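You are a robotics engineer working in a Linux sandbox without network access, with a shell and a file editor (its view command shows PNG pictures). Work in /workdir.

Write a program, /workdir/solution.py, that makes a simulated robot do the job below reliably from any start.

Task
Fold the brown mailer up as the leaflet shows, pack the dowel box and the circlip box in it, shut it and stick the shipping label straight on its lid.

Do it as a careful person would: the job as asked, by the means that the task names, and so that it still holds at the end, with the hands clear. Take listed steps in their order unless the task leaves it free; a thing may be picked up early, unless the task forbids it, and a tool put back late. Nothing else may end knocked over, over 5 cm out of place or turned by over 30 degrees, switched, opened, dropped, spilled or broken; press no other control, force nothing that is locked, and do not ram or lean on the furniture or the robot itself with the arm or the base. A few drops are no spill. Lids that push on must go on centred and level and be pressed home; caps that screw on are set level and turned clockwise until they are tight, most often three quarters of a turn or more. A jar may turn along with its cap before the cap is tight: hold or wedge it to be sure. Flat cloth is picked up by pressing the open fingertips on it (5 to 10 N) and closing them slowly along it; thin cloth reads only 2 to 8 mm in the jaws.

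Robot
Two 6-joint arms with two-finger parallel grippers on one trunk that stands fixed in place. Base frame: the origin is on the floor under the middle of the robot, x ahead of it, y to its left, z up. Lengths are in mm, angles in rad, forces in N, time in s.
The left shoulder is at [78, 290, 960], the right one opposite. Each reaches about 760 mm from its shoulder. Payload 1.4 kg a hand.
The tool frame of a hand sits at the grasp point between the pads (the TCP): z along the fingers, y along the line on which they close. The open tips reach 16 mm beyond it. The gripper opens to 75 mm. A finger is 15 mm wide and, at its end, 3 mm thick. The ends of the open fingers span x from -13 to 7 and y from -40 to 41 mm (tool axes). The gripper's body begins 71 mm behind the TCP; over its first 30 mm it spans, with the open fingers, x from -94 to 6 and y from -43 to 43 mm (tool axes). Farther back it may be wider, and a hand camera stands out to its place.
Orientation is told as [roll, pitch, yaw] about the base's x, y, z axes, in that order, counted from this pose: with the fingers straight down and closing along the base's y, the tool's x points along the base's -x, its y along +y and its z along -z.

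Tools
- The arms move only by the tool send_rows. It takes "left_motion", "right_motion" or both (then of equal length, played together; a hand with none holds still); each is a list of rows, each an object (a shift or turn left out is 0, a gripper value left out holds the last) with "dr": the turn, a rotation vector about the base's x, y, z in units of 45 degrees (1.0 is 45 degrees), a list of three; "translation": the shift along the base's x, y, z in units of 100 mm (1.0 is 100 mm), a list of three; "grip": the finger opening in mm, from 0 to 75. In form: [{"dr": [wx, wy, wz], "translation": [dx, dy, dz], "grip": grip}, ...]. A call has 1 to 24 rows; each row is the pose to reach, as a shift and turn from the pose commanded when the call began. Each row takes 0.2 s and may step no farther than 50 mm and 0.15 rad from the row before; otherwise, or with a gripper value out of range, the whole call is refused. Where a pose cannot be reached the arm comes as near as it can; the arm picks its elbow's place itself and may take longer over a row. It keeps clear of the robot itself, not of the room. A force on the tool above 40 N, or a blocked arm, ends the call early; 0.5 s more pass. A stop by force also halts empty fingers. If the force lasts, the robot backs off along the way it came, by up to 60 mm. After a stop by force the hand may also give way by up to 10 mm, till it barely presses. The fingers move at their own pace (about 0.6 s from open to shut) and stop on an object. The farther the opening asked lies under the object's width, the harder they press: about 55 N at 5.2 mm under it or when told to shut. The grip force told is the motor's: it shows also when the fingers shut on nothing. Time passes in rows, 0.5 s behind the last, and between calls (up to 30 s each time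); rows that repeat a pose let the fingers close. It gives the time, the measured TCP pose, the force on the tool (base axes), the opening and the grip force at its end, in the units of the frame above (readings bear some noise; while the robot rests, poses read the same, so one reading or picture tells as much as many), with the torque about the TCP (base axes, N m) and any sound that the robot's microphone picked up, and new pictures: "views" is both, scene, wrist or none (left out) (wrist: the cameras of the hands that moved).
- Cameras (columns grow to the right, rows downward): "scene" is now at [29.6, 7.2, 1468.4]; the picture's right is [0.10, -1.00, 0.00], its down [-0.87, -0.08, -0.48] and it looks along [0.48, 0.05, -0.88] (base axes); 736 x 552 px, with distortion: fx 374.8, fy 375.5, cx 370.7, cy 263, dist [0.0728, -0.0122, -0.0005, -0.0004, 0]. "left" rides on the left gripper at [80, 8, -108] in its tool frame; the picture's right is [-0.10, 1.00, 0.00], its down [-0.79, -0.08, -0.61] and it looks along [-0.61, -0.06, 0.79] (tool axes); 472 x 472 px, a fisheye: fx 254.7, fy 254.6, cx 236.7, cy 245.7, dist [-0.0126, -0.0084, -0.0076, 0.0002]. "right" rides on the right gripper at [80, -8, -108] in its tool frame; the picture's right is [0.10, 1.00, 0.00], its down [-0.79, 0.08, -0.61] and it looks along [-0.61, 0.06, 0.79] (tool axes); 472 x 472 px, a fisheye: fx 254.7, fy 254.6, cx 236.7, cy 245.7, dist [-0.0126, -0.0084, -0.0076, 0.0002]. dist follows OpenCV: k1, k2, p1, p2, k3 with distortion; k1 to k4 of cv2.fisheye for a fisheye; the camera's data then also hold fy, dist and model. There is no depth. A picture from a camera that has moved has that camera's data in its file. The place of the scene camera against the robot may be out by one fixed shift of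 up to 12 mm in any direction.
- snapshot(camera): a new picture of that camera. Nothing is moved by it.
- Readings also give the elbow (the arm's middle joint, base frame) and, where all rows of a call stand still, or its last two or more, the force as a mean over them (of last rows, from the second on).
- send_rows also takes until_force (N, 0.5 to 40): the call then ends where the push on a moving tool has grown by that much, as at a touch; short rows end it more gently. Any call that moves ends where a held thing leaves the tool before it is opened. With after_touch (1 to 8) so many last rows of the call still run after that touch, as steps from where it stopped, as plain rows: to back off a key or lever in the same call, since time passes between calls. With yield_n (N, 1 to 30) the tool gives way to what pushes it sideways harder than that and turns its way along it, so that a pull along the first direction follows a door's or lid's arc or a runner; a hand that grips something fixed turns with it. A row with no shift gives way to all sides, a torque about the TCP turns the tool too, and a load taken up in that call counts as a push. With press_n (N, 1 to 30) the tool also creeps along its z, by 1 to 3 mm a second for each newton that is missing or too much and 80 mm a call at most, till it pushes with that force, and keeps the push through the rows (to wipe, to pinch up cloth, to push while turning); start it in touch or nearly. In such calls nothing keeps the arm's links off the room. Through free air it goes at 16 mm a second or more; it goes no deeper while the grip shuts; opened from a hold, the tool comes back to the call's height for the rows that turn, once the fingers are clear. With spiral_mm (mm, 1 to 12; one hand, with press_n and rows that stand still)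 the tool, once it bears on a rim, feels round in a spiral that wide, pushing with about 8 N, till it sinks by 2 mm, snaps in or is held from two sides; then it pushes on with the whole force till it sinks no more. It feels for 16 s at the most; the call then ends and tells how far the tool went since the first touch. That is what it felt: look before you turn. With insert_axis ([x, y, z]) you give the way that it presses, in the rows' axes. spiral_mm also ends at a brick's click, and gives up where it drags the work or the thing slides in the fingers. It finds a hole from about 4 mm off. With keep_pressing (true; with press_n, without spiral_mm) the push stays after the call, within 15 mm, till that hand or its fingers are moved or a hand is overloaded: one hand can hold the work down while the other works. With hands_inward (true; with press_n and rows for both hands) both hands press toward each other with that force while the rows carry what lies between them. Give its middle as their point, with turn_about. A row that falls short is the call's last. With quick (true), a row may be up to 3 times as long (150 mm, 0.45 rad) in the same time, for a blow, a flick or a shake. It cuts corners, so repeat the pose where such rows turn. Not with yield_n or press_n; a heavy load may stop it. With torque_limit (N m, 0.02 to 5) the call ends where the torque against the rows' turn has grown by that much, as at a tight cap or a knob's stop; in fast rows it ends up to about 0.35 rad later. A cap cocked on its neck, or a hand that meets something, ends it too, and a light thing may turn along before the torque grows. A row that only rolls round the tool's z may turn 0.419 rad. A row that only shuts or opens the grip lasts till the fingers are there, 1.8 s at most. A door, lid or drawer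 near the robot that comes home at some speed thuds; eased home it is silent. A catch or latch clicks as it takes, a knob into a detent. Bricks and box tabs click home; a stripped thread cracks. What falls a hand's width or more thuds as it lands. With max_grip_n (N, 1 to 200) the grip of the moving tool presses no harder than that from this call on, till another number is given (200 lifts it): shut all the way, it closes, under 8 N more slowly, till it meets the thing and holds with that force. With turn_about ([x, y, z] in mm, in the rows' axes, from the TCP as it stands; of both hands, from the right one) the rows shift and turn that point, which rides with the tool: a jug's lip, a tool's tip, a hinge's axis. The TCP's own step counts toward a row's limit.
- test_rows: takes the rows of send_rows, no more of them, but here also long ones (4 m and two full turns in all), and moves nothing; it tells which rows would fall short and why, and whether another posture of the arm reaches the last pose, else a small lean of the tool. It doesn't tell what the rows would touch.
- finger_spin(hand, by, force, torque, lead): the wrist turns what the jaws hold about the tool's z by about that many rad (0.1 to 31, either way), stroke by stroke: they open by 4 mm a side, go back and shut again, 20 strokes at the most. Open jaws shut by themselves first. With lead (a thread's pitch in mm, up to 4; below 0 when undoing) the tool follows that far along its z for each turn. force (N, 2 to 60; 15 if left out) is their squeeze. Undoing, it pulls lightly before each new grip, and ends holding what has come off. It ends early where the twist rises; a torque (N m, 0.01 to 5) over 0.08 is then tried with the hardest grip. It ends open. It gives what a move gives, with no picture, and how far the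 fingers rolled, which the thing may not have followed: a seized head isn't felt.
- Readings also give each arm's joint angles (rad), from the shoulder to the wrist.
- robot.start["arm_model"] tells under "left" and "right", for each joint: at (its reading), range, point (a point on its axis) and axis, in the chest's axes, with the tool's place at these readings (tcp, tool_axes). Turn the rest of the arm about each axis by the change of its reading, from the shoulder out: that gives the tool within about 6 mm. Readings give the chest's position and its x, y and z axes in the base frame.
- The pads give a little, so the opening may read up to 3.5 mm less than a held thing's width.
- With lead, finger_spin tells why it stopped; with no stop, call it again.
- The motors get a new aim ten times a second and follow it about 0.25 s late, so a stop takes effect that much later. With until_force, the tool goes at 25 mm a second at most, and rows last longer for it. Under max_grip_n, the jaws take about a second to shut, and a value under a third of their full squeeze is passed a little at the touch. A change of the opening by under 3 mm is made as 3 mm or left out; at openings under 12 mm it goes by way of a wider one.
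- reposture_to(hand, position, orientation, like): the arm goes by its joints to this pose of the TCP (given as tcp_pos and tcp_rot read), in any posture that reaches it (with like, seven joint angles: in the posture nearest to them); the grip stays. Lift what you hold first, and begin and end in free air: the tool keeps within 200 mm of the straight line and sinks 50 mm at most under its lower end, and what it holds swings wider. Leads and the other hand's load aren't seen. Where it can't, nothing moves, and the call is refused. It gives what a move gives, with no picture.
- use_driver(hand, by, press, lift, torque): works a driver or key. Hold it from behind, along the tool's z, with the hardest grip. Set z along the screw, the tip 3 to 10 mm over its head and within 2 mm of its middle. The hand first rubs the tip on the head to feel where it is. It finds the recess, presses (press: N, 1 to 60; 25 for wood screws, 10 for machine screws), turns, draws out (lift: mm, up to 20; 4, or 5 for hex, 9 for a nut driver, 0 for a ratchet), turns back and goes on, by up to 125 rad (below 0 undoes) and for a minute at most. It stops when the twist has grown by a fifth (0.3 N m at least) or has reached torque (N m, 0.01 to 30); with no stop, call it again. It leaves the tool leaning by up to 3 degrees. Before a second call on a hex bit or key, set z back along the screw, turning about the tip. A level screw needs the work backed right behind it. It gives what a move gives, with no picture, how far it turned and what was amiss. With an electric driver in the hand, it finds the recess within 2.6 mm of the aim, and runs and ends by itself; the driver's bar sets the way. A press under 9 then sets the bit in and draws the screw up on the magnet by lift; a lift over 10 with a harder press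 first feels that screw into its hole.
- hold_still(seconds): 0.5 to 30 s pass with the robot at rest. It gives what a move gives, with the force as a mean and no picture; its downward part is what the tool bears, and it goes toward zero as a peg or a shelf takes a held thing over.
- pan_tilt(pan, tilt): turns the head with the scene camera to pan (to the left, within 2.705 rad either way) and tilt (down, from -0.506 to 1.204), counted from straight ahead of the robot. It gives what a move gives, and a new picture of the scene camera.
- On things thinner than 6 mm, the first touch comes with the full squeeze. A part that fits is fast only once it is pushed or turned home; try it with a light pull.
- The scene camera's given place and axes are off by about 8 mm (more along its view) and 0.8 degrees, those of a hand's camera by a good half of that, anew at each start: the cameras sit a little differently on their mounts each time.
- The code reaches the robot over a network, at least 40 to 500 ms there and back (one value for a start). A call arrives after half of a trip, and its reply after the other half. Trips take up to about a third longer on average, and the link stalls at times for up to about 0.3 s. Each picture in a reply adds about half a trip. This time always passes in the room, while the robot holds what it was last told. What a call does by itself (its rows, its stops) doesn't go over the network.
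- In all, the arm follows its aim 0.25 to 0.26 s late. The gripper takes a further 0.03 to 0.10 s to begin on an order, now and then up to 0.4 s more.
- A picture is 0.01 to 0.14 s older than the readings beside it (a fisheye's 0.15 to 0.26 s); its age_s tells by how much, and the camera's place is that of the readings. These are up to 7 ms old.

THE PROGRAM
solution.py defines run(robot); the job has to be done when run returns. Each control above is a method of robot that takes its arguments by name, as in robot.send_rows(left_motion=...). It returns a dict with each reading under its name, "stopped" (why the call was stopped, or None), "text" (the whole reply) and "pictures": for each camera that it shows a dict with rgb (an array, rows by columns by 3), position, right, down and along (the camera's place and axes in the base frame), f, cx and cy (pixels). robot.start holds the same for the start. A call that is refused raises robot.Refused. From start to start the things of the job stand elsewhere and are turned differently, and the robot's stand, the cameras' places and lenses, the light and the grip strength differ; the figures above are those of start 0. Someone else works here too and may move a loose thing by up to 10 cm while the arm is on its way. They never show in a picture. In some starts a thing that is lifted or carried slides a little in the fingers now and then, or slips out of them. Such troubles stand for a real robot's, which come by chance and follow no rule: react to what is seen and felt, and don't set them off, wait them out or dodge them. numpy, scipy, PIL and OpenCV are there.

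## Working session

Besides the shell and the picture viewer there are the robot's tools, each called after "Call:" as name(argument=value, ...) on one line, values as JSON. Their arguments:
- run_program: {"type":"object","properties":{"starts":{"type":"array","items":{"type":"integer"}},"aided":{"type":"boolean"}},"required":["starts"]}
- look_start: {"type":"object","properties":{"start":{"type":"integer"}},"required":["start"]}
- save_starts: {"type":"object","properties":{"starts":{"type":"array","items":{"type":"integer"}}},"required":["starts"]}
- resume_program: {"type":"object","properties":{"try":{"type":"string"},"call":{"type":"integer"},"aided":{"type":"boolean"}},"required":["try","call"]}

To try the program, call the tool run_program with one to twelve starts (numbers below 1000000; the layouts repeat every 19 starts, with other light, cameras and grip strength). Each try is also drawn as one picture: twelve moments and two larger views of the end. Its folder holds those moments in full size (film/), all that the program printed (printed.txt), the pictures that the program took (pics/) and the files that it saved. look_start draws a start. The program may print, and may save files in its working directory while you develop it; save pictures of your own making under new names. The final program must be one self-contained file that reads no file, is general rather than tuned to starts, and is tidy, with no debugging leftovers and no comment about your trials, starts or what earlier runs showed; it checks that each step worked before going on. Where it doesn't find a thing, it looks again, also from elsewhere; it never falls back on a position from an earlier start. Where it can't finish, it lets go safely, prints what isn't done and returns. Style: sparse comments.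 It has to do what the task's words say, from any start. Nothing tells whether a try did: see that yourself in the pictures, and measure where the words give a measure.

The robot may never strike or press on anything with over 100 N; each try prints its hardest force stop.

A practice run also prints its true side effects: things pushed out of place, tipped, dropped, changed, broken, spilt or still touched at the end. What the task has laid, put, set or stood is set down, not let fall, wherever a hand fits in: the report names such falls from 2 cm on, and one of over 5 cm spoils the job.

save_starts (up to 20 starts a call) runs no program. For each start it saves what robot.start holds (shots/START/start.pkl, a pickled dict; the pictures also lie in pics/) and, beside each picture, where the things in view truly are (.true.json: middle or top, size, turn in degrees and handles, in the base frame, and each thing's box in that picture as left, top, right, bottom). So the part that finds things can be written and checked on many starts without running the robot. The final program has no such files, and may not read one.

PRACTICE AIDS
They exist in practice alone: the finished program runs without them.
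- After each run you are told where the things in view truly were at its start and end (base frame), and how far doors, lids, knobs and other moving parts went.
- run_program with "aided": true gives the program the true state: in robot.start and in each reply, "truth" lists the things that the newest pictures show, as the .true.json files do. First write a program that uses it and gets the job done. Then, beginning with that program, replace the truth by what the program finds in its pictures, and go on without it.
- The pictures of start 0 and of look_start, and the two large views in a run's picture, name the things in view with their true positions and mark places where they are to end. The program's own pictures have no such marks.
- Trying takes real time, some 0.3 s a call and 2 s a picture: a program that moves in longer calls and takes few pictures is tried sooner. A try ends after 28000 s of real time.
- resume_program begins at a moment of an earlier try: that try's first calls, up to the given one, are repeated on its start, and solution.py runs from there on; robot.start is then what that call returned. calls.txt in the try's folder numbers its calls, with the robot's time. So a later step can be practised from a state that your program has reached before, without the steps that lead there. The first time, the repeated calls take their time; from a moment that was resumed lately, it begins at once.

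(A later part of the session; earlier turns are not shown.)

```bash
cd /workdir; cat src/g_paths.py
```

```text
# ---------------------------------------------------------------- paths in the mailer's frame

FRONT_CREASE, BACK_CREASE, SIDE_CREASE = vec(0, -54, 1.5), vec(0, 54, 1.5), vec(88, 0, 1.5)
LID_CREASE = vec(0, 54, 62.5)
OUT = vec(1, 0, 0)
HEIGHT = 63.0


def forth(angle):
    return vec(0, -cosd(angle), sind(angle))


def back(angle):
    return vec(0, cosd(angle), sind(angle))


def aside(angle):
    return vec(cosd(angle), 0, sind(angle))


def hand(yaw, pitch, roll=0):
    """At no turn the fingers point down and close along X, with the camera toward the front."""
    return rz(90 + yaw) @ ry(pitch) @ rx(roll) @ DOWN


def banked(bank, pitch=-20):
    return ry(bank) @ hand(0, pitch)


def pad(opening, finger=1):
    return TIP + (0, finger * opening / 2, 0)


FACING = planar((0, 0, -90))
PARKED = Way((440, 230, 260), hand(0, 0), TCP, 75, pace=45)
LOOKS = [Way(point, hand(*turn), TCP, 75, pace=45) for point, turn in (
    ((117, 281, 114), (-7, -1, 5)), ((190, 313, 130), (54, -39, 33)), ((156, 413, 148), (92, -5, 12)),
    ((195, 375, 127), (123, -38, -33)), ((149, 345, 143), (87, -5, -35)))]
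REST = Way((195, -10, 140), hand(65, -28), pace=45)


class Hook:
    """Lifts the edge of a flat flap by the friction of one pad, then works that pad under it."""

    def __init__(self, crease, direction, reach, yaw, finger, opening, lift, push):
        self.edge = lambda angle: crease + direction(angle) * reach
        corner, out = vec(-13, finger * opening / 2, 13), direction(0)

        def turn(t, twist=0):
            return hand(yaw - finger * (7 - 5 * t - twist), 16 - 34 * t, -finger * (12 + 4 * t))

        start = Way(self.edge(0), turn(0), corner, opening, pace=20)
        self.above = start.but(7 * out + 12 * UP)
        self.land = [start.but(7 * out - UP, pace=5), start.but(7 * out, force=-6.8 * UP, pace=7)]
        self.pick = [start.but(force=-out * push * part - UP * down)
                     for part, down in ((0.5, 8), (1, 8), (1, 6.8), (1, 3.2))]
        self.pick += [start.but(self.edge(lift * t) - self.edge(0),
                                force=direction(lift * t + 90) * t - direction(lift * t) * push)
                      for t in (0.1, 0.35, 0.65, 1)]
        turns = [turn(t) for t in (0.2, 0.4, 0.6, 0.8, 1)] + [turn(1, 6), turn(1, 11)]
        self.walk = [Way(self.edge(lift), R, corner, opening, self.pick[-1].force, 20) for R in turns]
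        self.out = out
        self.ways = [self.above, self.land[-1], self.pick[-1], self.walk[-1]]


# Front and back wall. The floor is tipped up by its front edge, the front wall is
# pinched and the floor let down again, which breaks the front crease.

FRONT_HOOK = Hook(vec(52, 54, 0), forth, 168.5, 90, 1, 30, 6.5, 7)
PRESS_BACK = Way((15, 92, 3), hand(88, -33, 18), grip=0, force=-18 * UP)
CLEAR_OF_BACK = [Way((170, 110, 130), hand(80, -25)), Way((230, 40, 150), hand(70, -25))]
PRESS_FLOOR = Way((62, 32, 3), hand(85, -33, 12), grip=0, force=-20 * UP)


def by_front_wall(angle):
    return Way(FRONT_CREASE + 52 * OUT + 40.5 * forth(angle), hand(90, -38, angle - 90), pace=25)


def leave_front(angle):
    way = by_front_wall(angle)
    return [way, way.but(grip=12), way.but(grip=28), way.but(45 * UP)]


def tipping(angle):
    t = np.clip((angle - 28) / 42, 0, 1)
    force = 2 * forth(angle + 90) - forth(angle) * np.interp(angle, (10, 25, 50, 80), (6, 4, 3, 0))
    return Way(FRONT_HOOK.edge(angle) - UP * np.clip((angle - 30) * 0.3, 0, 13),
               hand(99 - 9 * t, -18 - 14 * t, 12 * t - 16), (7, 15, 7), force=force, pace=20)


def pinching(point, turn, openings=(30, 15, 3)):
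    """Shuts or opens the jaws with the outer pad standing still."""
    return [Way(point, turn, pad(gap), 0 if gap == 3 else gap) for gap in openings]


TIP_FLOOR = [tipping(angle) for angle in (10, 14, 18, 22, 28, 36, 44, 52, 60, 70, 80, 92)]
PINCH_FRONT = pinching(FRONT_HOOK.edge(92) - 22 * UP, hand(90, -32))
LOWER_FLOOR = [Way(BACK_CREASE + 52 * OUT + 108 * forth(angle) + 41 * UP, hand(90, -32), pace=12,
                   force=-UP * np.interp(angle, (0, 30, 70, 90), (3, 3, 5, 2)))
               for angle in (80, 70, 60, 50, 40, 30, 20, 10, 3, 0)]


def front_push(angle, force, pace):
    return Way(FRONT_CREASE + 52 * OUT + 42 * forth(angle) - 2 * forth(angle + 90),
               hand(90, -30, -np.clip((angle - 90) / 2, 0, 15)), pad(30), force=force, pace=pace)


FRONT_OVER = (pinching((52, -55.5, 44), hand(90, -30), (3, 16, 30))
              + [front_push(a, forth(a + 90) * f, 15) for a, f in ((90, 3), (105, 4.5), (120, 5.5), (135, 6.5))]
              + [front_push(145, (0, 4.5, -9), 8), front_push(152, (0, 4.5, -15), 8), front_push(157, (0, 5, -22), 8)])
FRONT_BACK = [front_push(a, forth(a + 90) * f, 25) for a, f in ((135, 4), (115, 2), (95, 0))]
REGRIP_FRONT = pinching((52, -57, 42), hand(90, -38, -2))


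def by_wing(wall, lid, away=0, grip=None, force=(0, 0, 0), pace=12):
    """Pinches the lid beside its wing; both angles count from the table."""
    point = BACK_CREASE + 76 * OUT + 61 * back(wall) + 86 * back(lid)
    point = point + away * (86 * OUT + 5 * back(lid))
    return Way(point, rx(max(lid, 60) - 90) @ hand(90, -50), TCP, grip, force, pace)


REACH_LID = [by_wing(42, 42, 1, 70, pace=40), by_wing(42, 42, 0, 70, pace=40)]
PINCH_LID = [by_wing(52, 52, grip=45), by_wing(60, 60, grip=20), by_wing(60, 60, grip=0)]
BACK_OVER = [by_wing(wall, lid, force=(0, y, z)) for wall, lid, y, z in (
    (70, 70, -3, -3), (85, 85, -2.5, -5), (97, 97, -1.5, -7),
    (110, 98, -3.5, -13), (125, 96, -1, -16), (138, 94, 1, -16), (149, 92, 2, -20))]
BACK_BACK = ([by_wing(wall, lid, force=-f * UP) for wall, lid, f in ((140, 90, 10), (120, 80, 6), (100, 68, 3))]
             + [by_wing(88, 60, force=-2 * UP)] * 2 + [by_wing(88, 60, grip=20), by_wing(88, 60, grip=60),
                                                       by_wing(88, 60, 1, 60, pace=25)])


def ear_paths(end, wall):
    """Shut fingertips push the front (-1) or back (1) ear in: approach, push, return."""
    leaning = shift(*BACK_CREASE) @ frame(rx(min(wall - 80, 0))) @ shift(*-BACK_CREASE)

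    def way(x, y, z, twist, pitch, lean, angle=0, force=0, pace=14):
        return Way((x, -end * y, z), hand(90 - end * twist, pitch, -end * lean), (-3, 0, 15), 0,
                   force * vec(-sind(angle), -end * cosd(angle), 0), pace)

    if end < 0:
        near = [(178, -40, 70, 0, -30, 10), (168, -88, 26, 0, -30, 6), (142, -104, 20, 0, -30, 0),
                (114, -100, 18, 0, -30, 0)]
        push = [(116, -78, 17, 0, -30, 0, -20, 0.5), (123, -55, 16, 0, -30, 0, 20, 1), (122, -35, 14, 0, -30, 0, 50, 1)]
    else:
        near = [(155, -60, 95, 0, -33, 25), (140, -78, 58, 0, -33, 25), (128, -86, 32, 0, -33, 25)]
        push = [(126, -68, 32, 0, -33, 20, 5, 1), (123, -53, 25, 0, -35, 5, 25, 1), (120, -36, 15, 0, -33, -3, 50, 1)]
    push += [(112, -22, 13, -10, -30, 0, 75, 1), (92, -19, 12, -20, -33, 12, 100, 1),
             (76, -19, 12, -25, -33, 22, 120, 1), (64, -25, 12, -25, -33, 22, 135, 1.5),
             (57, -30, 12, -25, -33, 22, 145, 1.5), (54, -35, 12, -25, -33, 22, 155, 1.5)]
    leave = [(60, -22, 14, -25, -33, 22), (76, -13, 45, -20, -33, 18), (100, -5, 85, -10, -33, 12)]
    return [[way(*w, pace=pace).placed(leaning) for w in path] for path, pace in ((near, 30), (push, 14), (leave, 25))]


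EARS = {'back ear': 1, 'front ear': -1}

# Side walls. The inner wall is hooked, pinched and pulled up, then rolled over the ears by one
# finger, squeezed against the outer wall and slid down till its tabs click.

SIDE_HOOK = Hook(vec(88, 8, 0), aside, 127.5, 0, -1, 36, 8.5, 6)
CURL = [Way((x, -10, z), banked(bank), pad(36, -1), force=(-f, 0, f / 5), pace=10)
        for x, z, bank, f in ((209, 13, 22, 5), (205, 17, 30, 4), (198, 22, 35, 3), (188, 27, 35, 3), (178, 30, 35, 3))]


def by_inner_wall(outer, inner, grip=None, force=0, depth=22, pace=12):
    point = SIDE_CREASE + (0, -10, 0) + 61.5 * aside(outer) + 6.5 * aside((outer + inner) / 2) + depth * aside(inner)
    return Way(point, banked(90 - inner), TIP, grip, force * aside(outer + 90), pace)


def rolling(x, z, bank, opening, force=(0, 0, 0), y=-10, pitch=-20, pace=14):
    return Way((x, y, z), banked(bank, pitch), pad(opening), opening, force, pace)


def latching(z, grip, bank=-1, force=0, pace=6):
    """Astride the doubled wall; banked inward, one fingertip bears on the foot of the inner wall."""
    return Way((85 - (42 - z) * sind(bank), 20, z), banked(bank, -46), TIP, grip, -force * UP, pace)


PINCH_SIDE = by_inner_wall(8, 55, 0, depth=30, pace=6)
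RAISE_SIDE = [by_inner_wall(a, b, force=3.5) for a, b in ((25, 58), (37, 64), (50, 72), (65, 80), (80, 88), (92, 96))]
LEAVE_SIDE = [by_inner_wall(75, 85), by_inner_wall(58, 72), by_inner_wall(58, 72, 10), by_inner_wall(58, 72, 30),
              by_inner_wall(58, 72, 30, depth=80, pace=20)]
BEHIND_SIDE = [rolling(185, 128, 25, 62, pace=25), rolling(182, 80, 25, 62, pace=25)]
ROLL_OVER = [rolling(x, z, bank, opening, force * aside(angle), pace=pace) for x, z, bank, opening, angle, force, pace in (
    (155, 85, 35, 70, 160, 0.5, 14), (125, 93, 43, 75, 175, 1, 14), (95, 95, 46, 75, 195, 1.5, 14),
    (69, 92, 43, 75, 220, 2.5, 12), (52, 83, 32, 68, 245, 3, 8), (42, 66, 13, 55, 265, 3, 8))]
ROLL_DOWN = [rolling(x, z, bank, opening, y=y, pitch=pitch, pace=7) for x, z, bank, opening, y, pitch in (
    (40, 52, 6, 51, -5, -24), (46, 40, 0, 47, 2, -30), (56, 33, -5, 39, 10, -38), (66, 26, -5, 29, 20, -46))]
SQUEEZE_SIDE = latching(22, 0)
SEAT_SIDE = [latching(22, 12.5, -8), latching(22, 12.5, -8), latching(12, 12.5, -8, 8, 4)]
OFF_SIDE = [latching(16, 12.5, -3, pace=12), latching(18, 24), latching(30, 24),
            Way((85, 0, 95), banked(0, -35), grip=26, pace=20)]
PRESS_TOP = Way((81.5, -20, 66), hand(35, 3), (-3, 0, 14.5), 0, -18 * UP)


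# The lid. Its lean counts from upright, toward the front. A flipped hand has its camera on top.

def on_lid(lean, x, along, inside=0):
    return LID_CREASE + rx(lean) @ (x, -inside, along)


def lid_hand(lean, slant, flip=1):
    return rx(lean) @ hand(90 * flip, -slant * flip)


class LidGrip:
    """A pinch on the lid that presses the mailer down through the back wall."""

    def __init__(self, x, along, slant, flip=1, inside=0):
        self.x, self.along, self.slant, self.flip, self.inside = x, along, slant, flip, inside

    def way(self, lean, out=0, along=0, inside=0, grip=None, turned=None, pace=25):
        point = on_lid(lean, self.x + out, self.along + along, self.inside + inside)
        return Way(point, lid_hand(lean if turned is None else turned, self.slant, self.flip), grip=grip, pace=pace)

    def hold(self, lean, force):
        pose, foot = self.way(lean).pose, on_lid(lean, 0.6 * self.x, 0)
        return Way(foot, pose[:3, :3], apply(inverse(pose), foot), force=(0, -2, -force), pace=8)

    def leave(self, lean):
        return [self.way(lean, pace=10), self.way(lean, inside=6, grip=20), self.way(lean, inside=14, grip=60),
                self.way(lean, 165 - self.x, 40, 10, 60)]


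LID_GRIP = LidGrip(62, 58, 55)
WING_GRIPS = {RIGHT: LidGrip(51, 56, 55, 1, 1.5), LEFT: LidGrip(51, 66, 50, -1, 1.5)}


def reach_for_lid(wall, lid):
    """Ways beside the lid and onto it, for those folds."""
    lean, behind = wall + lid - 90, 61 * (back(wall) - UP)
    return [LID_GRIP.way(lean + 5, out, along, grip=68, turned=max(lean + 20, -25)).but(behind)
            for out, along in ((103, 30), (0, 0))]


def wing_paths(grip):
    """The front finger gets behind a wing and sweeps it round onto the lid."""
    def way(x, inside, opening, angle=0, force=0, pace=10):
        return Way(on_lid(0, x, grip.along, inside), lid_hand(0, grip.slant, grip.flip), pad(opening, grip.flip),
                   opening, force * vec(-sind(angle), -cosd(angle), 0), pace)

    near = [way(173, 10, 60, pace=30), way(158, -25, 60, pace=30), way(116, -22, 60, pace=30)]
    sweep = [(116, -2, 60, 0, 1), (114, 12, 60, 20, 3), (106, 26, 60, 45, 3.5), (92, 35, 60, 70, 3.5),
             (76, 37, 54, 95, 3), (62, 33, 40, 100, 2.5), (54, 26, 28, 90, 1.5), (51, 16, 18)]
    return near, [way(*w) for w in sweep]


def tucking(along, inside, opening, angle=0, force=0, x=15, pace=10):
    return Way(on_lid(0, x, 104.5 + along, inside), lid_hand(0, 42), pad(opening), opening,
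               force * vec(0, -cosd(angle), -sind(angle)), pace)


def steering(lean, turned, reach, slant, force):
    """The open jaws span the crease between lid and tuck flap and keep it folded."""
    flap = lean - 58
    span = reach * cosd(turned - flap) / cosd(lean - turned)
    opening = reach * sind(turned - flap) + span * sind(lean - turned) + 4
    push = rx(lean) @ (0, -1, 0) * np.interp(lean, (0, 60), (2, 3.5)) * force / 5 + back(flap) * force
    return Way(on_lid(lean, 15, 104.5 - span, -1.5), lid_hand(turned, slant), pad(opening, -1), opening, push, 7)


def on_top(lean, turned, opening, force=0, along=80, pace=6):
    return Way(on_lid(lean, 7.5, along, -1.5), lid_hand(turned, 30), pad(opening, -1), opening, -force * UP, pace)


WINGS = {side: wing_paths(grip) for side, grip in WING_GRIPS.items()}
REACH_TUCK = [tucking(25, -15, 68, x=130, pace=30), tucking(30, -20, 68, x=70, pace=30), tucking(36, -18, 68, pace=30)]
SWEEP_TUCK = [tucking(*w) for w in (
    (40, -4, 68, 0, 1), (41, 6, 68, 5, 7), (39, 15, 68, 20, 8.5), (30, 25, 68, 45, 7.5), (14, 33, 68, 75, 7.5),
    (-2, 36, 68, 92, 7.5), (-17, 35, 68, 95, 7.5), (-20, 33, 50, 95, 7), (-22, 31, 35, 95, 6))]
HALF_SHUT = (10.5, 21, 31.5, 42)
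STEER_HALF = [steering(a, 0.3 * a, 36 - 0.06 * a, 42 - 0.15 * a, 5 - 0.05 * a) for a in HALF_SHUT]
LEAVE_HALF = [WING_GRIPS[LEFT].way(42, *w, pace=20) for w in (
    (0, 0, 0), (0, 0, 1.5, 12), (19, 4, 4.5, 20), (74, 19, -1.5, 24), (114, 19, -31.5, 24))]
BACKSTOP = Way((0, 59, 42), lid_hand(-12, 42), grip=0, pace=7)
REACH_BACK = [BACKSTOP.but((120, 26, 48)), BACKSTOP.but((30, 26, 15), pace=30), BACKSTOP.but((0, 20, 0), pace=30)]
STEER_DOWN = [steering(*w, 5) for w in ((44, 14, 33, 35), (52, 21, 32, 33), (58, 26, 30, 32), (65, 32, 29, 30),
                                        (73, 38, 27, 30))]
TUCK_IN = [on_top(76, 30, 44, 3), on_top(82, 18, 50, 4)]
OFF_LID = [on_top(75, 18, 50, pace=25), on_top(55, 10, 50, pace=25)]
PRESS_LID = Way(on_lid(90, 7.5, 85, -1.5), lid_hand(0, 30), grip=0, force=-12 * UP)

# The boxes and the label.

BOXES = {'dowel box': ((85, 50, 17), 'green', (27, 6, -90)), 'circlip box': ((75, 45, 18), 'blue', (-33, 6, -90))}
BESIDE = vec(190, -15, 100)
LABEL_SIZE, FEEDER_TOP, LABEL_SPOT = (60, 80, 0), 815.0, vec(20, 0, HEIGHT)


def box_grasp(size, pitch=-22):
    """Across a box, in its frame; the camera is toward its X."""
    return Way((7, 0, size[2] - 11), rz(180) @ ry(pitch) @ DOWN, pace=8)


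def label_hand(point, heading, slope, grip=None, pace=6):
    """One finger above and one below the label, pointing along it and down by the slope."""
    turn = rz(heading) @ rx(-slope) @ np.array([(-1, 0, 0), (0, 0, 1), (0, 1, 0)], float)
    return Way(point, turn, (-3, 0, 14.5), grip, pace=pace)


def taking_label(heading, slope):
    return [label_hand((0, y, z), heading, slope, grip, pace) for y, z, grip, pace in (
        (-62, 25, 30, 30), (-55, 8, 30, 10), (-27, 0, 30, 10), (-27, 0, 0, 6),
        (-33, 12, 0, 6), (-55, 25, 0, 6), (-80, 60, 0, 10))]


def laying(angle, heading, slope, grasp=(0, -25, 0)):
    """The label's far end stays on the lid while the held end comes down from that angle."""
    forward = rz(heading) @ (0, 1, 0)
    return label_hand(LABEL_SPOT + grasp + 70 * (forward * (1 - cosd(angle)) + UP * sind(angle)), heading, slope)


def dab(x, y, force=8):
    return Way(LABEL_SPOT + (x, y, 0), hand(90, -30), grip=0, force=-force * UP)
```

```bash
cd /workdir; cat src/i_job.py
```

```text
# ---------------------------------------------------------------- the job

ONE_LAYER, TWO_LAYERS = (1.0, 3.9), (3.9, 8.0)
HEAD_TILT = 1.08


def expect(condition, trouble):
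    if not condition:
        raise Unfinished(trouble)


class Job:
    """The steps of the job. `first` is the hand that begins the folding."""

    def __init__(self, robot):
        self.body = Body(robot)
        self.sight = Sight(list(self.body.arms.values()))
        self.mailer = self.room = self.label = self.first = self.label_grasp = None
        self.boxes, self.pinches, self.exits = {}, {}, {}

    # ---- moving in the mailer's frame

    def placed(self, side, ways):
        return [way.placed(self.mailer.frame, side) for way in ways]

    def move(self, side, ways, wait=0):
        self.body.move({side: self.placed(side, ways)}, wait)

    def travel(self, side, way, height=110):
        self.body.travel({side: way.placed(self.mailer.frame, side)}, TABLE + height)

    def rest(self, side):
        self.travel(side, REST)

    def pinch(self, side, ways, layers=ONE_LAYER):
        self.move(side, ways, wait=3)
        return layers[0] < self.body.gap(side) < layers[1]

    def press(self, side, way, height=100):
        self.travel(side, way.but(12 * UP, force=TCP), height)
        self.body.holds[side] = self.body.press(side, way.placed(self.mailer.frame, side))
        self.exits[side] = [way.but(force=TCP, pace=20), way.but(28 * UP, force=TCP, pace=20)]

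    def hold(self, side, way, leave):
        """The hand, which has pinched the card, takes over the holding."""
        self.pinches[side], self.exits[side] = way, leave
        self.renew_hold(side)

    def renew_hold(self, side):
        self.body.holds[side], = self.placed(side, [self.pinches[side]])
        self.body.move({side: [self.body.holds[side]]}, wait=1)

    def release(self, side):
        if self.body.holds.pop(side, None):
            self.move(side, self.exits.pop(side))

    def hold_front(self, side, angle):
        self.hold(side, by_front_wall(angle).but(force=-13 * UP, pace=8), leave_front(angle))

    def take_front(self, side, angle):
        for _ in range(3):
            way = by_front_wall(angle)
            self.travel(side, way.but(45 * UP, grip=34))
            self.move(side, [way])
            if self.pinch(side, [way.but(grip=0)]):
                self.hold_front(side, angle)
                return self.hand_over(side)
            self.move(side, [way.but(grip=34), way.but(45 * UP)])
            self.rest(side)
            self.look()
        raise Unfinished('the front wall could not be gripped')

    def take_lid(self, side, lean, force):
        for _ in range(3):
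            far, near = reach_for_lid(self.mailer.folds['back'], self.mailer.folds['lid'])
            self.travel(side, far)
            self.move(side, [near])
            if self.pinch(side, [near.but(grip=30), near.but(grip=0)]):
                self.hold(side, LID_GRIP.hold(lean, force), LID_GRIP.leave(lean))
                self.fold({'back': 91, 'lid': lean - 1})
                return self.hand_over(side)
            self.move(side, [near, far])
            self.look({'back': 10, 'lid': 15})
        raise Unfinished('the lid could not be gripped')

    def hand_over(self, side):
        if -side in self.body.holds:
            self.release(-side)
            self.rest(-side)
        self.look()

    def carry(self, stage, angle):
        """The hand on the front wall slides the mailer to a place that suits the stage."""
        side, = self.body.holds
        goal = self.room.best_place(stage)
        way = by_front_wall(angle).but(force=-1.5 * UP, pace=12)
        for _ in range(2):
            if self.room.suits(self.mailer.place, goal, stage):
                return
            self.rest(-side)
            places = np.linspace(self.mailer.place, self.mailer.place + wrapped(goal - self.mailer.place), 6)
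            path = pushing([way.placed(planar(place), side) for place in places], 1.5)
            self.body.move({side: path}, wait=1)
            self.body.holds[side] = path[-1].but(self.body.lag(side, path[-1]) * (-1, -1, 0))
            self.body.move({side: [self.body.holds[side]]}, wait=1)
            self.mailer = Mailer(goal, self.mailer.folds)
            self.look(reach=20)
            self.renew_hold(side)

    # ---- looking

    def view(self, side=None):
        arm = self.body.arms.get(side)
        return self.sight.view(self.body.call('snapshot', camera=arm.name if arm else 'scene'), arm)

    def fold(self, folds):
        self.mailer = self.mailer.changed(folds)

    def look(self, doubts=(), reach=10, choices=()):
        """Brings the mailer's place up to date, and the folds that are in doubt or may be any of the choices."""
        view = self.view()
        mailer = self.mailer.changed(choices[0] if choices else ())
        mailer, share = fit_shape([view], mailer, doubts, reach)
        if choices:
            mailer = max((mailer.changed(folds) for folds in choices), key=lambda shape: likeness(view, shape))
            mailer, share = fit_shape([view], mailer, {**dict.fromkeys(choices[0], 6), **dict(doubts)}, 6)
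        if share < 0.5:
            mailer, _ = search(view, mailer, range(-30, 31, 3), 130)
            mailer, share = fit_shape([view], mailer, doubts, reach)
        expect(share > 0.3, 'the mailer is not seen as it should be')
        self.mailer = mailer

    def park(self):
        self.body.travel({side: PARKED.placed(FACING, side) for side in SIDES}, TABLE + 200)

    def find(self, name, finder, view):
        """What the finder sees in the view, or else with the hands away and the head turned."""
        found = finder(view)
        if found is None:
            self.park()
            for pan in (0, -0.35, 0.35):
                self.body.call('pan_tilt', pan=pan, tilt=HEAD_TILT)
                found = finder(self.view())
                if found:
                    break
            self.body.call('pan_tilt', pan=0, tilt=HEAD_TILT)
        expect(found, f'the {name} was not found')
        return found

    def find_box(self, name, view):
        return self.find(name, lambda seen: find_box(seen, *BOXES[name][:2]), view)

    def find_label(self, view):
        return self.find('label', lambda seen: find_label(seen, LABEL_SIZE, FEEDER_TOP), view)

    def calibrate(self, looks, views=()):
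        views = list(views)
        for way in looks:
            self.body.travel({side: way.placed(FACING, side) for side in SIDES}, TABLE + 100)
            self.body.dwell(0.5)
            views += [self.view(side) for side in SIDES]
        self.mailer = self.sight.learn(views, self.mailer)

    def survey(self):
        self.park()
        self.body.call('pan_tilt', pan=0, tilt=HEAD_TILT)
        view = self.view()
        self.mailer = self.find('mailer', find_blank, view)
        self.calibrate(LOOKS, [view])
        expect(min(map(self.sight.count, self.body.arms.values())) >= 2, 'the hands\' cameras did not see the mailer')
        self.label = self.find_label(view)
        self.room = Room(self.body.arms, find_table(view, self.mailer.place), self.find('leaflet', find_leaflet, view),
                         self.label)
        self.boxes = {name: self.find_box(name, view) for name in BOXES}
        self.label_grasp = self.room.label_grasp(self.label)

        def cost(side):
            stages = (front_stage(side), back_stage(side), side_stage(-side, True))
            turn = wrapped(stages[0].usual[2] - self.mailer.place[2])
            return sum(self.room.cost(self.room.best_place(stage), stage) for stage in stages) + abs(turn) / 45

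        self.first = min(SIDES, key=cost)

    # ---- the boxes

    def others(self, name):
        return [box for other, box in self.boxes.items() if other != name]

    def pick_box(self, name):
        body, size = self.body, BOXES[name][0]
        grasp = box_grasp(size)
        for _ in range(6):
            box = self.boxes[name] = self.room.turned_for_grasp(self.boxes[name], self.others(name))
            if np.hypot(*(box.place[:2] - body.arms[RIGHT].base[:2])) > 520 and self.room.grasp_cost(box, ()) > 10:
                above, *ways = self.room.pull(box)
                body.travel({RIGHT: above})
                body.move({RIGHT: ways})
            else:
                body.travel({RIGHT: grasp.but((-12, 0, 75), grip=75, pace=30).placed(box.frame)})
                body.dwell(0.5)
                view = self.view(RIGHT)
                seen, value = search(view, box, range(-10, 11, 5), 20, 2)
                seen, share = fit_shape([view], seen, reach=6)
                if value > 0.5 and share > 0.35:
                    way = grasp.but(grip=size[1] + 22).placed(seen.frame)
                    body.move({RIGHT: [way.but(22 * UP, pace=25), way]}, wait=1)
                    body.move({RIGHT: [way.but(-body.lag(RIGHT, way) * 0.7, grip=0)]}, wait=4)
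                    if self.holds_box(name):
                        body.move({RIGHT: [way.but(40 * UP, grip=None, pace=15)]})
                        if self.holds_box(name):
                            return
                    body.move({RIGHT: [way.but(grip=75), way.but(60 * UP, pace=25)]})
            body.travel({RIGHT: PARKED.placed(FACING)})
            self.boxes[name] = self.find_box(name, self.view())
        raise Unfinished(f'the {name} could not be picked up')

    def holds_box(self, name):
        return abs(self.body.gap(RIGHT) + 1 - BOXES[name][0][1]) < 4

    def put_box(self, name, T, height, opening, via=None):
        """Sets the held box down in that frame; tells whether it was still in the hand."""
        body, size = self.body, BOXES[name][0]
        way = box_grasp(size).placed(T)
        above = way.but(height * UP, pace=25)
        body.travel({RIGHT: above if via is None else above.but(via - above.point)}, above.point[2])
        body.move({RIGHT: [above]}, wait=1)
        if not self.holds_box(name):
            return False
        way = way.but(-body.lag(RIGHT, above) * (0.7, 0.7, 0))
        body.move({RIGHT: [way.but(12 * UP, pace=14), way.but(force=-2 * UP, pace=4)]}, wait=1)
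        held = self.holds_box(name)
        body.move({RIGHT: [way.but(grip=size[1] + opening)]}, wait=2)
        body.move({RIGHT: [way.but(20 * UP), way.but(height * UP, pace=20)]})
        return held

    def clear_table(self):
        """Moves the boxes that lie where the mailer or a hand will pass."""
        room, first = self.room, self.first
        stages = [front_stage(first), back_stage(first), ear_stage(), side_stage(-first, True),
                  side_stage(first, False), self.label_grasp[-1]]
        places = [room.best_place(stage) for stage in stages]
        dragged = [between(self.mailer.place, places[0], t) for t in np.linspace(0.1, 1, 10)]
        swept = room.swept(stages + [Stage([])] * len(dragged), places + dragged)
        for name in sorted(BOXES, key=lambda name: self.boxes[name].place[0]):
            for _ in range(3):
                if self.boxes[name].distance(swept).min() > 22:
                    break
                self.pick_box(name)
                spot = room.parking(self.boxes[name], self.others(name), swept)
                if self.put_box(name, spot.frame, 45, 20):
                    self.boxes[name] = spot
                    break
                self.park()
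                self.boxes[name] = self.find_box(name, self.view())

    # ---- folding

    def drag_blank(self):
        stage = front_stage(self.first)
        goal = self.room.best_place(stage)
        aside = {side: Way((235, 330, 130), hand(50, -20), grip=0, pace=45).placed(FACING, side) for side in SIDES}
        self.body.travel(aside)
        self.look(reach=14)
        for _ in range(12):
            before = self.mailer.place
            if self.room.suits(before, goal, stage):
                break
            paths, end = self.room.drag_stroke(self.mailer.place, goal)
            self.body.travel({side: path[0].but(12 * UP, force=TCP, pace=30) for side, path in paths.items()},
                             TABLE + 50)
            self.body.move({side: [path[0].but(-2 * UP, force=TCP, pace=5), path[0].but(force=-6 * UP, pace=8), *path,
                                   path[-1].but(force=-UP), path[-1].but(25 * UP, force=TCP)]
                            for side, path in paths.items()})
            self.body.travel(aside, TABLE + 60)
            self.mailer = Mailer(end)
            self.look(reach=20)
            near = (abs(wrapped(goal - self.mailer.place)) < (20, 20, 7)).all()
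            if near and (abs(wrapped(self.mailer.place - before)) < (3, 3, 1)).all():
                break
        else:
            raise Unfinished('the mailer could not be brought within reach')
        self.calibrate(LOOKS[1:3], [self.view()])

    def hook(self, side, hook):
        """Tells whether the pad got under the flap's edge."""
        self.travel(side, hook.above, 95)
        self.move(side, hook.land)
        self.move(side, hook.pick)
        outward = self.mailer.frame[:3, :3] @ (hook.out * (side, 1, 1))
        if self.body.lag(side, *self.placed(side, hook.pick[-1:])) @ outward > -14:
            self.move(side, hook.walk)
            if self.body.lag(side, *self.placed(side, hook.walk[-1:])) @ outward > -14:
                return True
        self.move(side, [hook.above.but(30 * UP)])
        return False

    def raise_front(self):
        side = self.first
        self.press(-side, PRESS_BACK)
        for _ in range(4):
            self.rest(side)
            self.look({'back': 3})
            if self.hook(side, FRONT_HOOK):
                self.move(side, TIP_FLOOR, wait=1)
                if self.pinch(side, PINCH_FRONT):
                    break
        else:
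            raise Unfinished('the front wall could not be lifted')
        self.release(-side)
        self.move(-side, CLEAR_OF_BACK)
        self.move(side, LOWER_FLOOR, wait=1)
        self.fold({'front': 89, 'back': 42})
        self.look({'back': 8})
        self.press(-side, PRESS_FLOOR, 120)
        self.move(side, FRONT_OVER, wait=2)
        self.body.dwell(6)
        self.move(side, FRONT_BACK)
        self.fold({'front': 89, ('front ear', RIGHT): -42, ('front ear', LEFT): -42})
        self.look({'back': 5})
        expect(self.pinch(side, REGRIP_FRONT), 'the front wall does not stand')
        self.hold_front(side, 88)
        self.hand_over(side)

    def raise_back(self):
        side = -self.first
        self.carry(back_stage(self.first), 88)
        self.travel(side, REACH_LID[0], 120)
        self.move(side, REACH_LID[1:], wait=1)
        expect(self.pinch(side, PINCH_LID), 'the lid could not be gripped')
        self.move(side, BACK_OVER, wait=1)
        self.body.dwell(6)
        self.move(side, BACK_BACK)
        self.rest(side)
        self.fold({'back': 82, 'lid': -30, ('back ear', RIGHT): -13, ('back ear', LEFT): -13})
        self.look({'back': 8, 'lid': 8})

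    def fold_ear(self, side, ear):
        end = EARS[ear]
        for _ in range(3):
            near, push, leave = ear_paths(end, self.mailer.folds['back' if end > 0 else 'front'])
            self.travel(side, near[0])
            self.move(side, near[1:] + push, wait=1)
            self.body.dwell(3)
            self.move(side, leave)
            self.rest(side)
            self.look({'back': 8, 'lid': 6}, choices=[{(ear, side): angle} for angle in range(90, -50, -15)])
            if self.mailer.folds[ear, side] > 65:
                return
        raise Unfinished(f'a {ear} could not be folded in')

    def fold_ears(self):
        self.carry(ear_stage(), 88)
        for side in (-self.first, self.first):
            if side in self.body.holds:
                self.take_front(-side, 88)
            for ear in EARS:
                self.fold_ear(side, ear)

    def raise_side(self, side):
        for _ in range(4):
            if self.hook(side, SIDE_HOOK):
                self.move(side, CURL, wait=1)
                if self.pinch(side, [PINCH_SIDE]):
                    self.move(side, RAISE_SIDE, wait=1)
                    self.move(side, LEAVE_SIDE + BEHIND_SIDE[:1])
                    self.fold(side_folds(side, 44, 8, 5))
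                    self.look({'back': 5, 'lid': 5})
                    return
            self.rest(side)
            self.look()
        raise Unfinished('a side wall could not be lifted')

    def roll_side(self, side):
        """Tells whether the inner wall went down inside."""
        self.move(side, BEHIND_SIDE + ROLL_OVER, wait=1)
        for path in (ROLL_DOWN[:2], ROLL_DOWN[2:]):
            self.move(side, path, wait=1)
            if self.body.lag(side, *self.placed(side, path[-1:]))[2] > 13:
                self.move(side, [ROLL_OVER[-1].but(35 * UP, force=TCP, pace=20)])
                return False
        return True

    def latch_side(self, side):
        body = self.body
        locked = {**side_folds(side), **ear_folds(90, [side])}
        sprung = [side_folds(side, 50, 38, inner) for inner in (15, 40, 68)]
        for _ in range(4):
            clicks = body.clicks
            self.renew_hold(-side)
            self.fold({'back': 91, 'lid': -27})
            if self.roll_side(side):
                self.move(side, [SQUEEZE_SIDE], wait=4)
                self.move(side, SEAT_SIDE[:2], wait=1)
                self.move(side, SEAT_SIDE[2:], wait=1)
                self.move(side, OFF_SIDE)
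            self.rest(side)
            self.look({'back': 5, 'lid': 5}, choices=[locked, *sprung])
            if self.mailer.folds['outer', side] > 75 and body.clicks == clicks:
                self.press(side, PRESS_TOP)
                self.release(side)
                self.rest(side)
                self.look()
            if body.clicks > clicks:
                self.fold({**locked, 'front': 89, 'back': 91})
                return
            self.travel(side, BEHIND_SIDE[0], 130)
        raise Unfinished('an inner wall did not lock')

    def first_side(self):
        side = -self.first
        self.carry(side_stage(side, True), 88)
        self.take_lid(-side, -25, 12)
        self.raise_side(side)
        self.latch_side(side)

    def second_side(self):
        side = self.first
        self.take_front(-side, 93)
        self.carry(side_stage(side, False), 93)
        self.raise_side(side)
        self.latch_side(side)

    def pack(self):
        self.carry(self.label_grasp[-1], 93)
        for side in SIDES:
            self.release(side)
            self.rest(side)
        self.look({'lid': 8})
        for name, (_, _, place) in BOXES.items():
            for _ in range(3):
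                self.body.travel({RIGHT: PARKED.placed(FACING)})
                self.boxes[name] = self.find_box(name, self.view())
                self.pick_box(name)
                self.look()
                T = self.mailer.frame
                if self.put_box(name, T @ planar(place, CARD), 86, 7, apply(T, BESIDE)):
                    break
            else:
                raise Unfinished(f'the {name} kept slipping')
            del self.boxes[name]
        self.rest(RIGHT)
        self.look()

    # ---- the lid

    def fold_wing(self, side):
        grip, (near, sweep) = WING_GRIPS[side], WINGS[side]
        for _ in range(3):
            self.travel(side, near[0], 130)
            self.move(side, near[1:])
            self.move(side, sweep)
            if self.pinch(side, [grip.way(0, grip=0, pace=6)], TWO_LAYERS):
                self.hold(side, grip.hold(0, 18 if grip.flip > 0 else 12), grip.leave(0))
                self.fold({('wing', side): 172})
                return
            self.move(side, grip.leave(0))
            self.look()
        raise Unfinished('a wing of the lid could not be folded')

    def fold_wings(self):
        self.take_lid(LEFT, 0, 18)
        self.fold_wing(RIGHT)
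        self.release(LEFT)
        self.move(LEFT, [Way((200, 20, 190), hand(yaw, 0)) for yaw in (60, 0, -40)])
        self.look()
        self.fold_wing(LEFT)
        self.release(RIGHT)
        self.fold({('wing', RIGHT): 104})
        self.look()

    def shut_lid(self):
        body = self.body
        self.move(RIGHT, REACH_TUCK)
        body.move({RIGHT: self.placed(RIGHT, SWEEP_TUCK)}, share=0.55)
        turning = [WING_GRIPS[LEFT].hold(lean, 10) for lean in HALF_SHUT]
        body.move({RIGHT: self.placed(RIGHT, STEER_HALF), LEFT: self.placed(LEFT, turning)}, wait=1)
        del body.holds[LEFT]
        self.move(LEFT, LEAVE_HALF)
        self.move(LEFT, [Way((190, 40, 150), hand(yaw, 0, roll), grip=0) for yaw, roll in ((-60, 25), (0, 20), (50, 5))]
                  + REACH_BACK)
        self.fold({'lid': 41, 'tuck': 114, ('wing', LEFT): 103})
        self.look()
        stop = BACKSTOP.but(force=(0, -3, 0))
        body.move({RIGHT: self.placed(RIGHT, STEER_DOWN + TUCK_IN),
                   LEFT: self.placed(LEFT, [stop] * len(STEER_DOWN) + [BACKSTOP] * len(TUCK_IN))}, wait=1)
        body.move({RIGHT: self.placed(RIGHT, OFF_LID),
                   LEFT: self.placed(LEFT, [BACKSTOP.but((20, 20, 10), pace=25), BACKSTOP.but((190, 11, 68), pace=25)])})
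        self.fold({'lid': 84, 'tuck': 96})
        self.press(RIGHT, PRESS_LID, 90)
        self.release(RIGHT)
        self.rest(RIGHT)
        self.fold({'lid': 90, 'tuck': 88})
        self.look({'lid': 8})

    # ---- the label

    def take_label(self):
        body, (heading, slope, *_) = self.body, self.label_grasp
        self.label = self.find_label(self.view())
        ways = [way.placed(self.label.frame) for way in taking_label(heading, slope)]
        body.travel({LEFT: ways[0]}, TABLE + 165)
        body.move({LEFT: ways[1:3]}, wait=1)
        body.move({LEFT: ways[3:4]}, wait=3)
        body.move({LEFT: ways[4:]}, wait=1)

    def stick_label(self):
        body, (heading, _, slope, _) = self.body, self.label_grasp
        T = self.mailer.frame
        lay = [laying(angle, heading, slope).placed(T) for angle in (43, 35, 25, 15, 5)]
        body.travel({LEFT: lay[0].but(25 * UP)}, TABLE + 160)
        body.move({LEFT: lay}, wait=1)
        self.press(RIGHT, dab(0, 25))
        backward = T[:3, :3] @ rz(heading) @ (0, -1, 0)
        body.move({LEFT: [lay[-1].but(grip=8)]}, wait=3, share=0)
        body.move({LEFT: [lay[-1].but(15 * backward + 2 * UP, pace=5), lay[-1].but(45 * backward + 10 * UP, pace=5),
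                          lay[-1].but(45 * backward + 60 * UP, pace=30)]}, share=0)
        body.travel({LEFT: PARKED.placed(FACING, LEFT)}, TABLE + 150)
        for x, y in ((0, 0), (-18, -28), (18, -28), (18, 28), (-18, 28)):
            self.release(RIGHT)
            self.press(RIGHT, dab(x, y), 75)
        self.release(RIGHT)
        self.park()

    def let_go(self):
        """Opens the hands where they are and lifts them away."""
        body = self.body
        body.holds.clear()
        for side in SIDES:
            here = Way(apply(body.pose(side), TIP), body.pose(side)[:3, :3], grip=min(body.gap(side) + 25, 75), pace=15)
            body.move({side: [here]}, wait=2)
            body.move({side: [here.but(body.pose(side)[:3, 2] * -40), here.but(body.pose(side)[:3, 2] * -40 + 60 * UP)]})

    def steps(self):
        return [('finding the things', self.survey), ('making room', self.clear_table),
                ('bringing the mailer within reach', self.drag_blank), ('the front wall', self.raise_front),
                ('the back wall', self.raise_back), ('the ears', self.fold_ears), ('one side', self.first_side),
                ('the other side', self.second_side), ('packing', self.pack), ('the wings', self.fold_wings),
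                ('shutting the lid', self.shut_lid), ('taking the label', self.take_label),
                ('sticking the label on', self.stick_label)]


def run(robot):
    job = Job(robot)
    steps = job.steps()
    for done, (_, step) in enumerate(steps):
        try:
            step()
        except (Unfinished, robot.Refused) as trouble:
            print(f'Stopped because {trouble}. Not done: ' + ', '.join(name for name, _ in steps[done:]) + '.')
            with suppress(Unfinished, robot.Refused):
                job.let_go()
            return
    print('The mailer is folded, packed, shut and labelled.')
```

```bash
cd /workdir; cat src/h_plan.py src/e_sight.py
```

```text
# ---------------------------------------------------------------- planning

FLOOR_CORNERS = cuboid((-88, 88), (-54, 54), [0])
STANDING = {'front': 86, 'back': 80, 'lid': -30}
DRAG_SPOTS = [vec(x * side, y, CARD) for side in SIDES
              for x, y in ((0, -80), (0, 170), (0, 225), (125, 10), (165, 0), (95, -82), (95, 85), (65, 170))]


def for_hand(side, *paths):
    return [(side, way) for path in paths for way in path]


class Stage:
    """What a stretch of the work asks of the mailer's place: ways, room for the card, table under some points."""

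    def __init__(self, ways, folds=(), supported=FLOOR_CORNERS, usual=(380, 0, -90)):
        self.ways, self.supported, self.usual = ways, supported, vec(*usual)
        self.card = apply(inverse(planar((0, 0, 0))), np.vstack(Mailer((0, 0, 0), folds).outlines(1))[::3])

    def placed(self, place):
        T = planar(place)
        return [(side, way.placed(T, side)) for side, way in self.ways]


def side_folds(side, outer=90, top=80, inner=99):
    return {('outer', side): outer, ('top', side): top, ('inner', side): inner}


def ear_folds(angle, sides=SIDES):
    return {(ear, side): angle for ear in EARS for side in sides}


def front_stage(first):
    ways = (for_hand(first, FRONT_HOOK.ways, TIP_FLOOR[::3], PINCH_FRONT[:1], LOWER_FLOOR[::3], FRONT_OVER[-1:])
            + for_hand(-first, [PRESS_BACK, PRESS_FLOOR], CLEAR_OF_BACK))
    return Stage(ways, supported=[*FLOOR_CORNERS, (52 * first, -119, 0)], usual=(352, -52 * first, 22 * first - 90))


def back_stage(first):
    ways = for_hand(first, [by_front_wall(88)]) + for_hand(-first, REACH_LID, BACK_OVER[::2], BACK_BACK[-1:])
    return Stage(ways, {'front': 89, 'back': 42}, usual=(360, -40 * first, 15 * first - 90))


def ear_stage():
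    paths = [path[1::2] for end in EARS.values() for path in ear_paths(end, 80)] + [[by_front_wall(88)]]
    return Stage(for_hand(RIGHT, *paths) + for_hand(LEFT, *paths), STANDING)


def side_stage(side, first):
    ways = for_hand(side, SIDE_HOOK.ways, CURL[::2], [PINCH_SIDE], RAISE_SIDE[::2], LEAVE_SIDE[-1:], BEHIND_SIDE,
                    ROLL_OVER[::3], [SEAT_SIDE[-1], PRESS_TOP, by_front_wall(93)])
    ways += for_hand(-side, [*reach_for_lid(74, -30), LID_GRIP.way(-25)] if first else [by_front_wall(93)])
    folds = {**STANDING, **ear_folds(85), **({} if first else side_folds(-side))}
    return Stage(ways, folds, [*FLOOR_CORNERS, (240 * side, 8, 0)])


def closing_stage(heading, slope):
    packing = [box_grasp(size).placed(planar(place, CARD)) for size, _, place in BOXES.values()]
    ways = for_hand(RIGHT, packing, WINGS[RIGHT][0], WINGS[RIGHT][1][2::3], REACH_TUCK, SWEEP_TUCK[::3],
                    STEER_DOWN[::4], [PRESS_LID, dab(0, 25)])
    ways += for_hand(LEFT, reach_for_lid(90, -27), WINGS[LEFT][0], WINGS[LEFT][1][2::3], LEAVE_HALF[::2], REACH_BACK,
                     [BACKSTOP], [laying(angle, heading, slope).placed(np.eye(4), LEFT) for angle in (5, 43)])
    return Stage(ways, {**STANDING, **ear_folds(90), **side_folds(RIGHT), **side_folds(LEFT)}, usual=(388, 10, -96))


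class Room:
    """What stands on the table, and the choice of places and ways that keep clear of it."""

    def __init__(self, arms, table, leaflet, label):
        self.arms, (self.front, self.right), self.leaflet = arms, table, leaflet
        self.feeder = Block((*apply(label.frame, (0, 31, 0))[:2], label.place[2]), (120, 144, FEEDER_TOP - TABLE))

    def solids(self, ways):
        """For each hand: its joints at its ways, and points on the hand and forearm."""
        for side, arm in self.arms.items():
            poses = np.array([way.pose for other, way in ways if other == side])
            if len(poses):
                q = arm.joints_for(poses)
                yield q, np.concatenate(arm.solids(q + arm.error[3:9], 50)[:-1], 1)

    def strain(self, ways, blocks=None):
        """Shortfalls of joint room and of clearance; one is slight."""
        parts = []
        for q, points in self.solids(ways):
            parts += [(11 - joint_room(q)) / 4, (50 - np.degrees(q[:, 2])) / 9,
                      (35 - CHEST_PLATE.distance(points).min(1)) / 7]
            parts += [(28 - block.distance(points).min(1)) / 8
                      for block in ([self.leaflet, self.feeder] if blocks is None else blocks)]
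        return np.maximum(np.concatenate(parts), 0)

    def inside(self, points):
        return np.minimum(points[..., 0] - self.front, points[..., 1] - self.right)

    def misfit(self, place, stage):
        card = apply(planar(place), stage.card)
        clear = [block.distance(card).min() for block in (self.leaflet, self.feeder)]
        clear.append(self.inside(apply(planar(place), stage.supported)).min())
        return np.r_[self.strain(stage.placed(place)), np.maximum(22 - vec(*clear), 0) / 4,
                     (place - stage.usual) / (60, 60, 10)]

    def cost(self, place, stage):
        return float((self.misfit(place, stage) ** 2).sum())

    def suits(self, place, goal, stage):
        off = abs(wrapped(goal - place))
        return (off < (7, 7, 2.5)).all() or (off < (25, 25, 7)).all() and (
            self.cost(place, stage) < self.cost(goal, stage) + 3)

    def best_place(self, stage):
        return least_squares(self.misfit, stage.usual, x_scale=(10, 10, 2), args=(stage,), max_nfev=25).x

    def label_grasp(self, label):
        """Heading and slope of the hand that takes the label, the slope to lay it with, and the stage for that."""
        options = []
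        for heading in range(-40, 51, 10):
            def taking(slope):
                ways = [way.placed(label.frame) for way in taking_label(heading, slope)]
                return (self.strain(for_hand(LEFT, ways), [self.leaflet]) ** 2).sum() + ((slope - 26) / 5) ** 2

            take = min(range(18, 41, 2), key=taking)
            for lay in (30, 38):
                stage = closing_stage(heading, lay)
                cost = taking(take) + self.cost(self.best_place(stage), stage) + (heading / 30) ** 2 + lay / 16
                options.append((cost, heading, take, lay, stage))
        return min(options, key=lambda option: option[0])[1:]

    def swept(self, stages, places):
        """Points low over the table that the mailer or a hand will pass."""
        points = []
        for stage, place in zip(stages, places):
            points += [apply(planar(place), stage.card)]
            points += [solid.reshape(-1, 3) for _, solid in self.solids(stage.placed(place))]
        points = np.vstack(points)
        return points[points[:, 2] < TABLE + 45]

    def grasp_cost(self, box, others):
        way = box_grasp(box.size).placed(box.frame)
        strain = self.strain(for_hand(RIGHT, [way, way.but(100 * UP)]), [self.leaflet, self.feeder, *others])
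        return float((strain ** 2).sum())

    def turned_for_grasp(self, box, others=()):
        return min((box, box.changed(by=(0, 0, 180))), key=lambda turned: self.grasp_cost(turned, others))

    def pull(self, box):
        """Shut fingers, leaning toward the shoulder, get behind a far box and draw it nearer."""
        toward = box.frame[:3, 3] - self.arms[RIGHT].base
        heading = np.degrees(np.arctan2(toward[1], toward[0]))
        T = planar((*box.place[:2], heading - 90))
        depth = apply(inverse(T), box.outlines()[0])[:, 1].max()
        way = Way((0, depth + 16, 5), hand(90, 0, -38), (-3, 0, 15), 0, pace=10)
        nearer = np.hypot(*toward[:2]) - 490
        return [way.but(by).placed(T) for by in (35 * UP, TCP, (0, -16 - nearer, 0), (0, -nearer, 35))]

    def parking(self, box, others, swept):
        """A near place for a box out of the way."""
        tree, options = cKDTree(swept[:, :2]), []
        for x, y, yaw in product(range(200, 700, 20), range(-500, -80, 20), (90, 135, 180, 225)):
            spot = box.changed(by=vec(x, y, yaw) - box.place)
            rim = spot.outlines()[0][::4]
            clear = min(tree.query(rim[:, :2])[0].min() - 10, self.inside(rim).min() + 15,
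                        *(block.distance(rim).min() for block in (self.leaflet, *others)))
            options.append((max(35 - clear, 0) + np.linalg.norm((spot.place - box.place)[:2]) / 60, spot))
        options.sort(key=lambda option: option[0])
        return min(options[:80], key=lambda option: option[0] + self.grasp_cost(option[1], others))[1]

    def drag_stroke(self, place, goal):
        """Ways for both hands that press on the blank and slide it toward the goal; they slip by a third."""
        def stroke(side, spot, end):
            middle = apply(planar(place), (0, 60, 0))
            angle, move = wrapped(end - place)[2], apply(planar(end), (0, 60, 0)) - middle
            points = [middle + move * t + rz(angle * t) @ (apply(planar(place), spot) - middle)
                      for t in np.linspace(0, 1.45, 5)]
            turn = rz(-90) @ hand(50 * side, -20)
            return pushing([Way(point, turn, grip=0, force=-6 * UP, pace=14) for point in points], 3)

        far = max(np.linalg.norm(apply(planar(goal), spot) - apply(planar(place), spot)) for spot in DRAG_SPOTS[3::8])
        end = between(place, goal, 1 / np.ceil(far / 65))
        options = []
        for spots in permutations(DRAG_SPOTS[:8] + DRAG_SPOTS[11:], 2):
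            paths = {side: stroke(side, spot, end) for side, spot in zip(SIDES, spots)}
            apart = min((b.point - a.point)[1] for a, b in zip(*paths.values()))
            if apart > 150:
                ways = [(side, way) for side in SIDES for way in paths[side][::4]]
                edge = min(self.inside(way.point) for _, way in ways)
                middle = np.linalg.norm(np.mean(spots, 0)[:2] - (0, 50))
                cost = ((self.strain(ways) ** 2).sum() + max(20 - edge, 0) + (max(220 - apart, 0) / 40) ** 2
                        + (middle / 40) ** 2 + (max(abs(spot[0]) for spot in spots) > 150))
                options.append((cost, paths))
        return min(options, key=lambda option: option[0])[1], end


def between(place, goal, t):
    """A place on the way to the goal, turning about the middle of the blank."""
    yaw = place[2] + wrapped(goal[2] - place[2]) * t
    middle = apply(planar(place), (0, 60, 0)) * (1 - t) + apply(planar(goal), (0, 60, 0)) * t
    return vec(*(middle - rz(yaw) @ (0, 60, 0))[:2], yaw)


# ---------------------------------------------------------------- calibration

SCENE_ERROR = vec(9, 9, 11, 0.012, 0.012, 0.012)
POSTURE_SCATTER = vec(0.7, 0.7, 0.7, 0.004, 0.004, 0.004)


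class Sight:
    """Turns pictures into calibrated views, and learns the errors of arms and cameras from the flat blank."""

    def __init__(self, arms):
        self.arms = arms
        self.scene_error = np.zeros(6)
        self.tints = {}
        self.places = []
        self.sightings = []

    def camera_pose(self, arm, q, mount, error=None):
        if arm is None:
            return mount @ nudge(self.scene_error if error is None else error)
        error = arm.error if error is None else error
        return arm.true_pose(q, error) @ mount @ nudge(error[9:15])

    def view(self, reply, arm=None):
        name = arm.name if arm else 'scene'
        view = View(reply['pictures'][name])
        view.mounting = ((arm, arm.joints(reply), inverse(arm.read_pose(reply)) @ view.pose) if arm
                         else (None, None, view.pose))
        view.pose = self.camera_pose(*view.mounting)
        solids = [cuboid((x, x + 80), (y, y + 95), (877, 893))
                  for x in (-80, 0, 80) for y in range(-380, 380, 95)]
        for other in self.arms:
            solids += other.solids(other.true_joints(other.joints(reply)), reply[other.name + '_finger_gap'])
        view.hide(solids)
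        if name not in self.tints:
            self.tints[name] = view.tint()
        view.balance(*self.tints[name])
        return view

    def learn(self, views, blank):
        """Adds views of the blank at one place; gives the blank as then seen."""
        self.places.append(blank.place)
        for view in views:
            pose, covariance, share = fit_camera(view, blank)
            if share > 0.6:
                scatter = POSTURE_SCATTER * (1 if view.mounting[0] else 0.2)
                weight = np.linalg.inv(np.linalg.cholesky(covariance + np.diag(scatter ** 2)))
                self.sightings.append((view.mounting, len(self.places) - 1, pose, weight))
        self.adjust()
        for view in views:
            view.pose = self.camera_pose(*view.mounting)
        return Mailer(self.places[-1])

    def adjust(self):
        spread = np.r_[SCENE_ERROR, ARM_ERROR, ARM_ERROR]
        cuts = np.cumsum([len(SCENE_ERROR), len(ARM_ERROR), len(ARM_ERROR)])

        def misfit(values):
            scene, *errors, places = np.split(values, cuts)
            parts = [values[:len(spread)] / spread]
            for mounting, place, pose, weight in self.sightings:
                error = errors[self.arms.index(mounting[0])] if mounting[0] else scene
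                gap = inverse(self.camera_pose(*mounting, error)) @ planar(places.reshape(-1, 3)[place]) @ pose
                off = weight @ difference(np.eye(4), gap)
                parts.append(off / (1 + off @ off / 30) ** 0.25)
            return np.concatenate(parts)

        start = np.concatenate([self.scene_error, *[arm.error for arm in self.arms], *self.places])
        scale = np.r_[spread, [10, 10, 1] * len(self.places)]
        self.scene_error, *errors, places = np.split(least_squares(misfit, start, x_scale=scale, max_nfev=15).x, cuts)
        for arm, error in zip(self.arms, errors):
            arm.error = error
        self.places = list(places.reshape(-1, 3))

    def count(self, arm):
        return sum(mounting[0] is arm for mounting, *_ in self.sightings)
```

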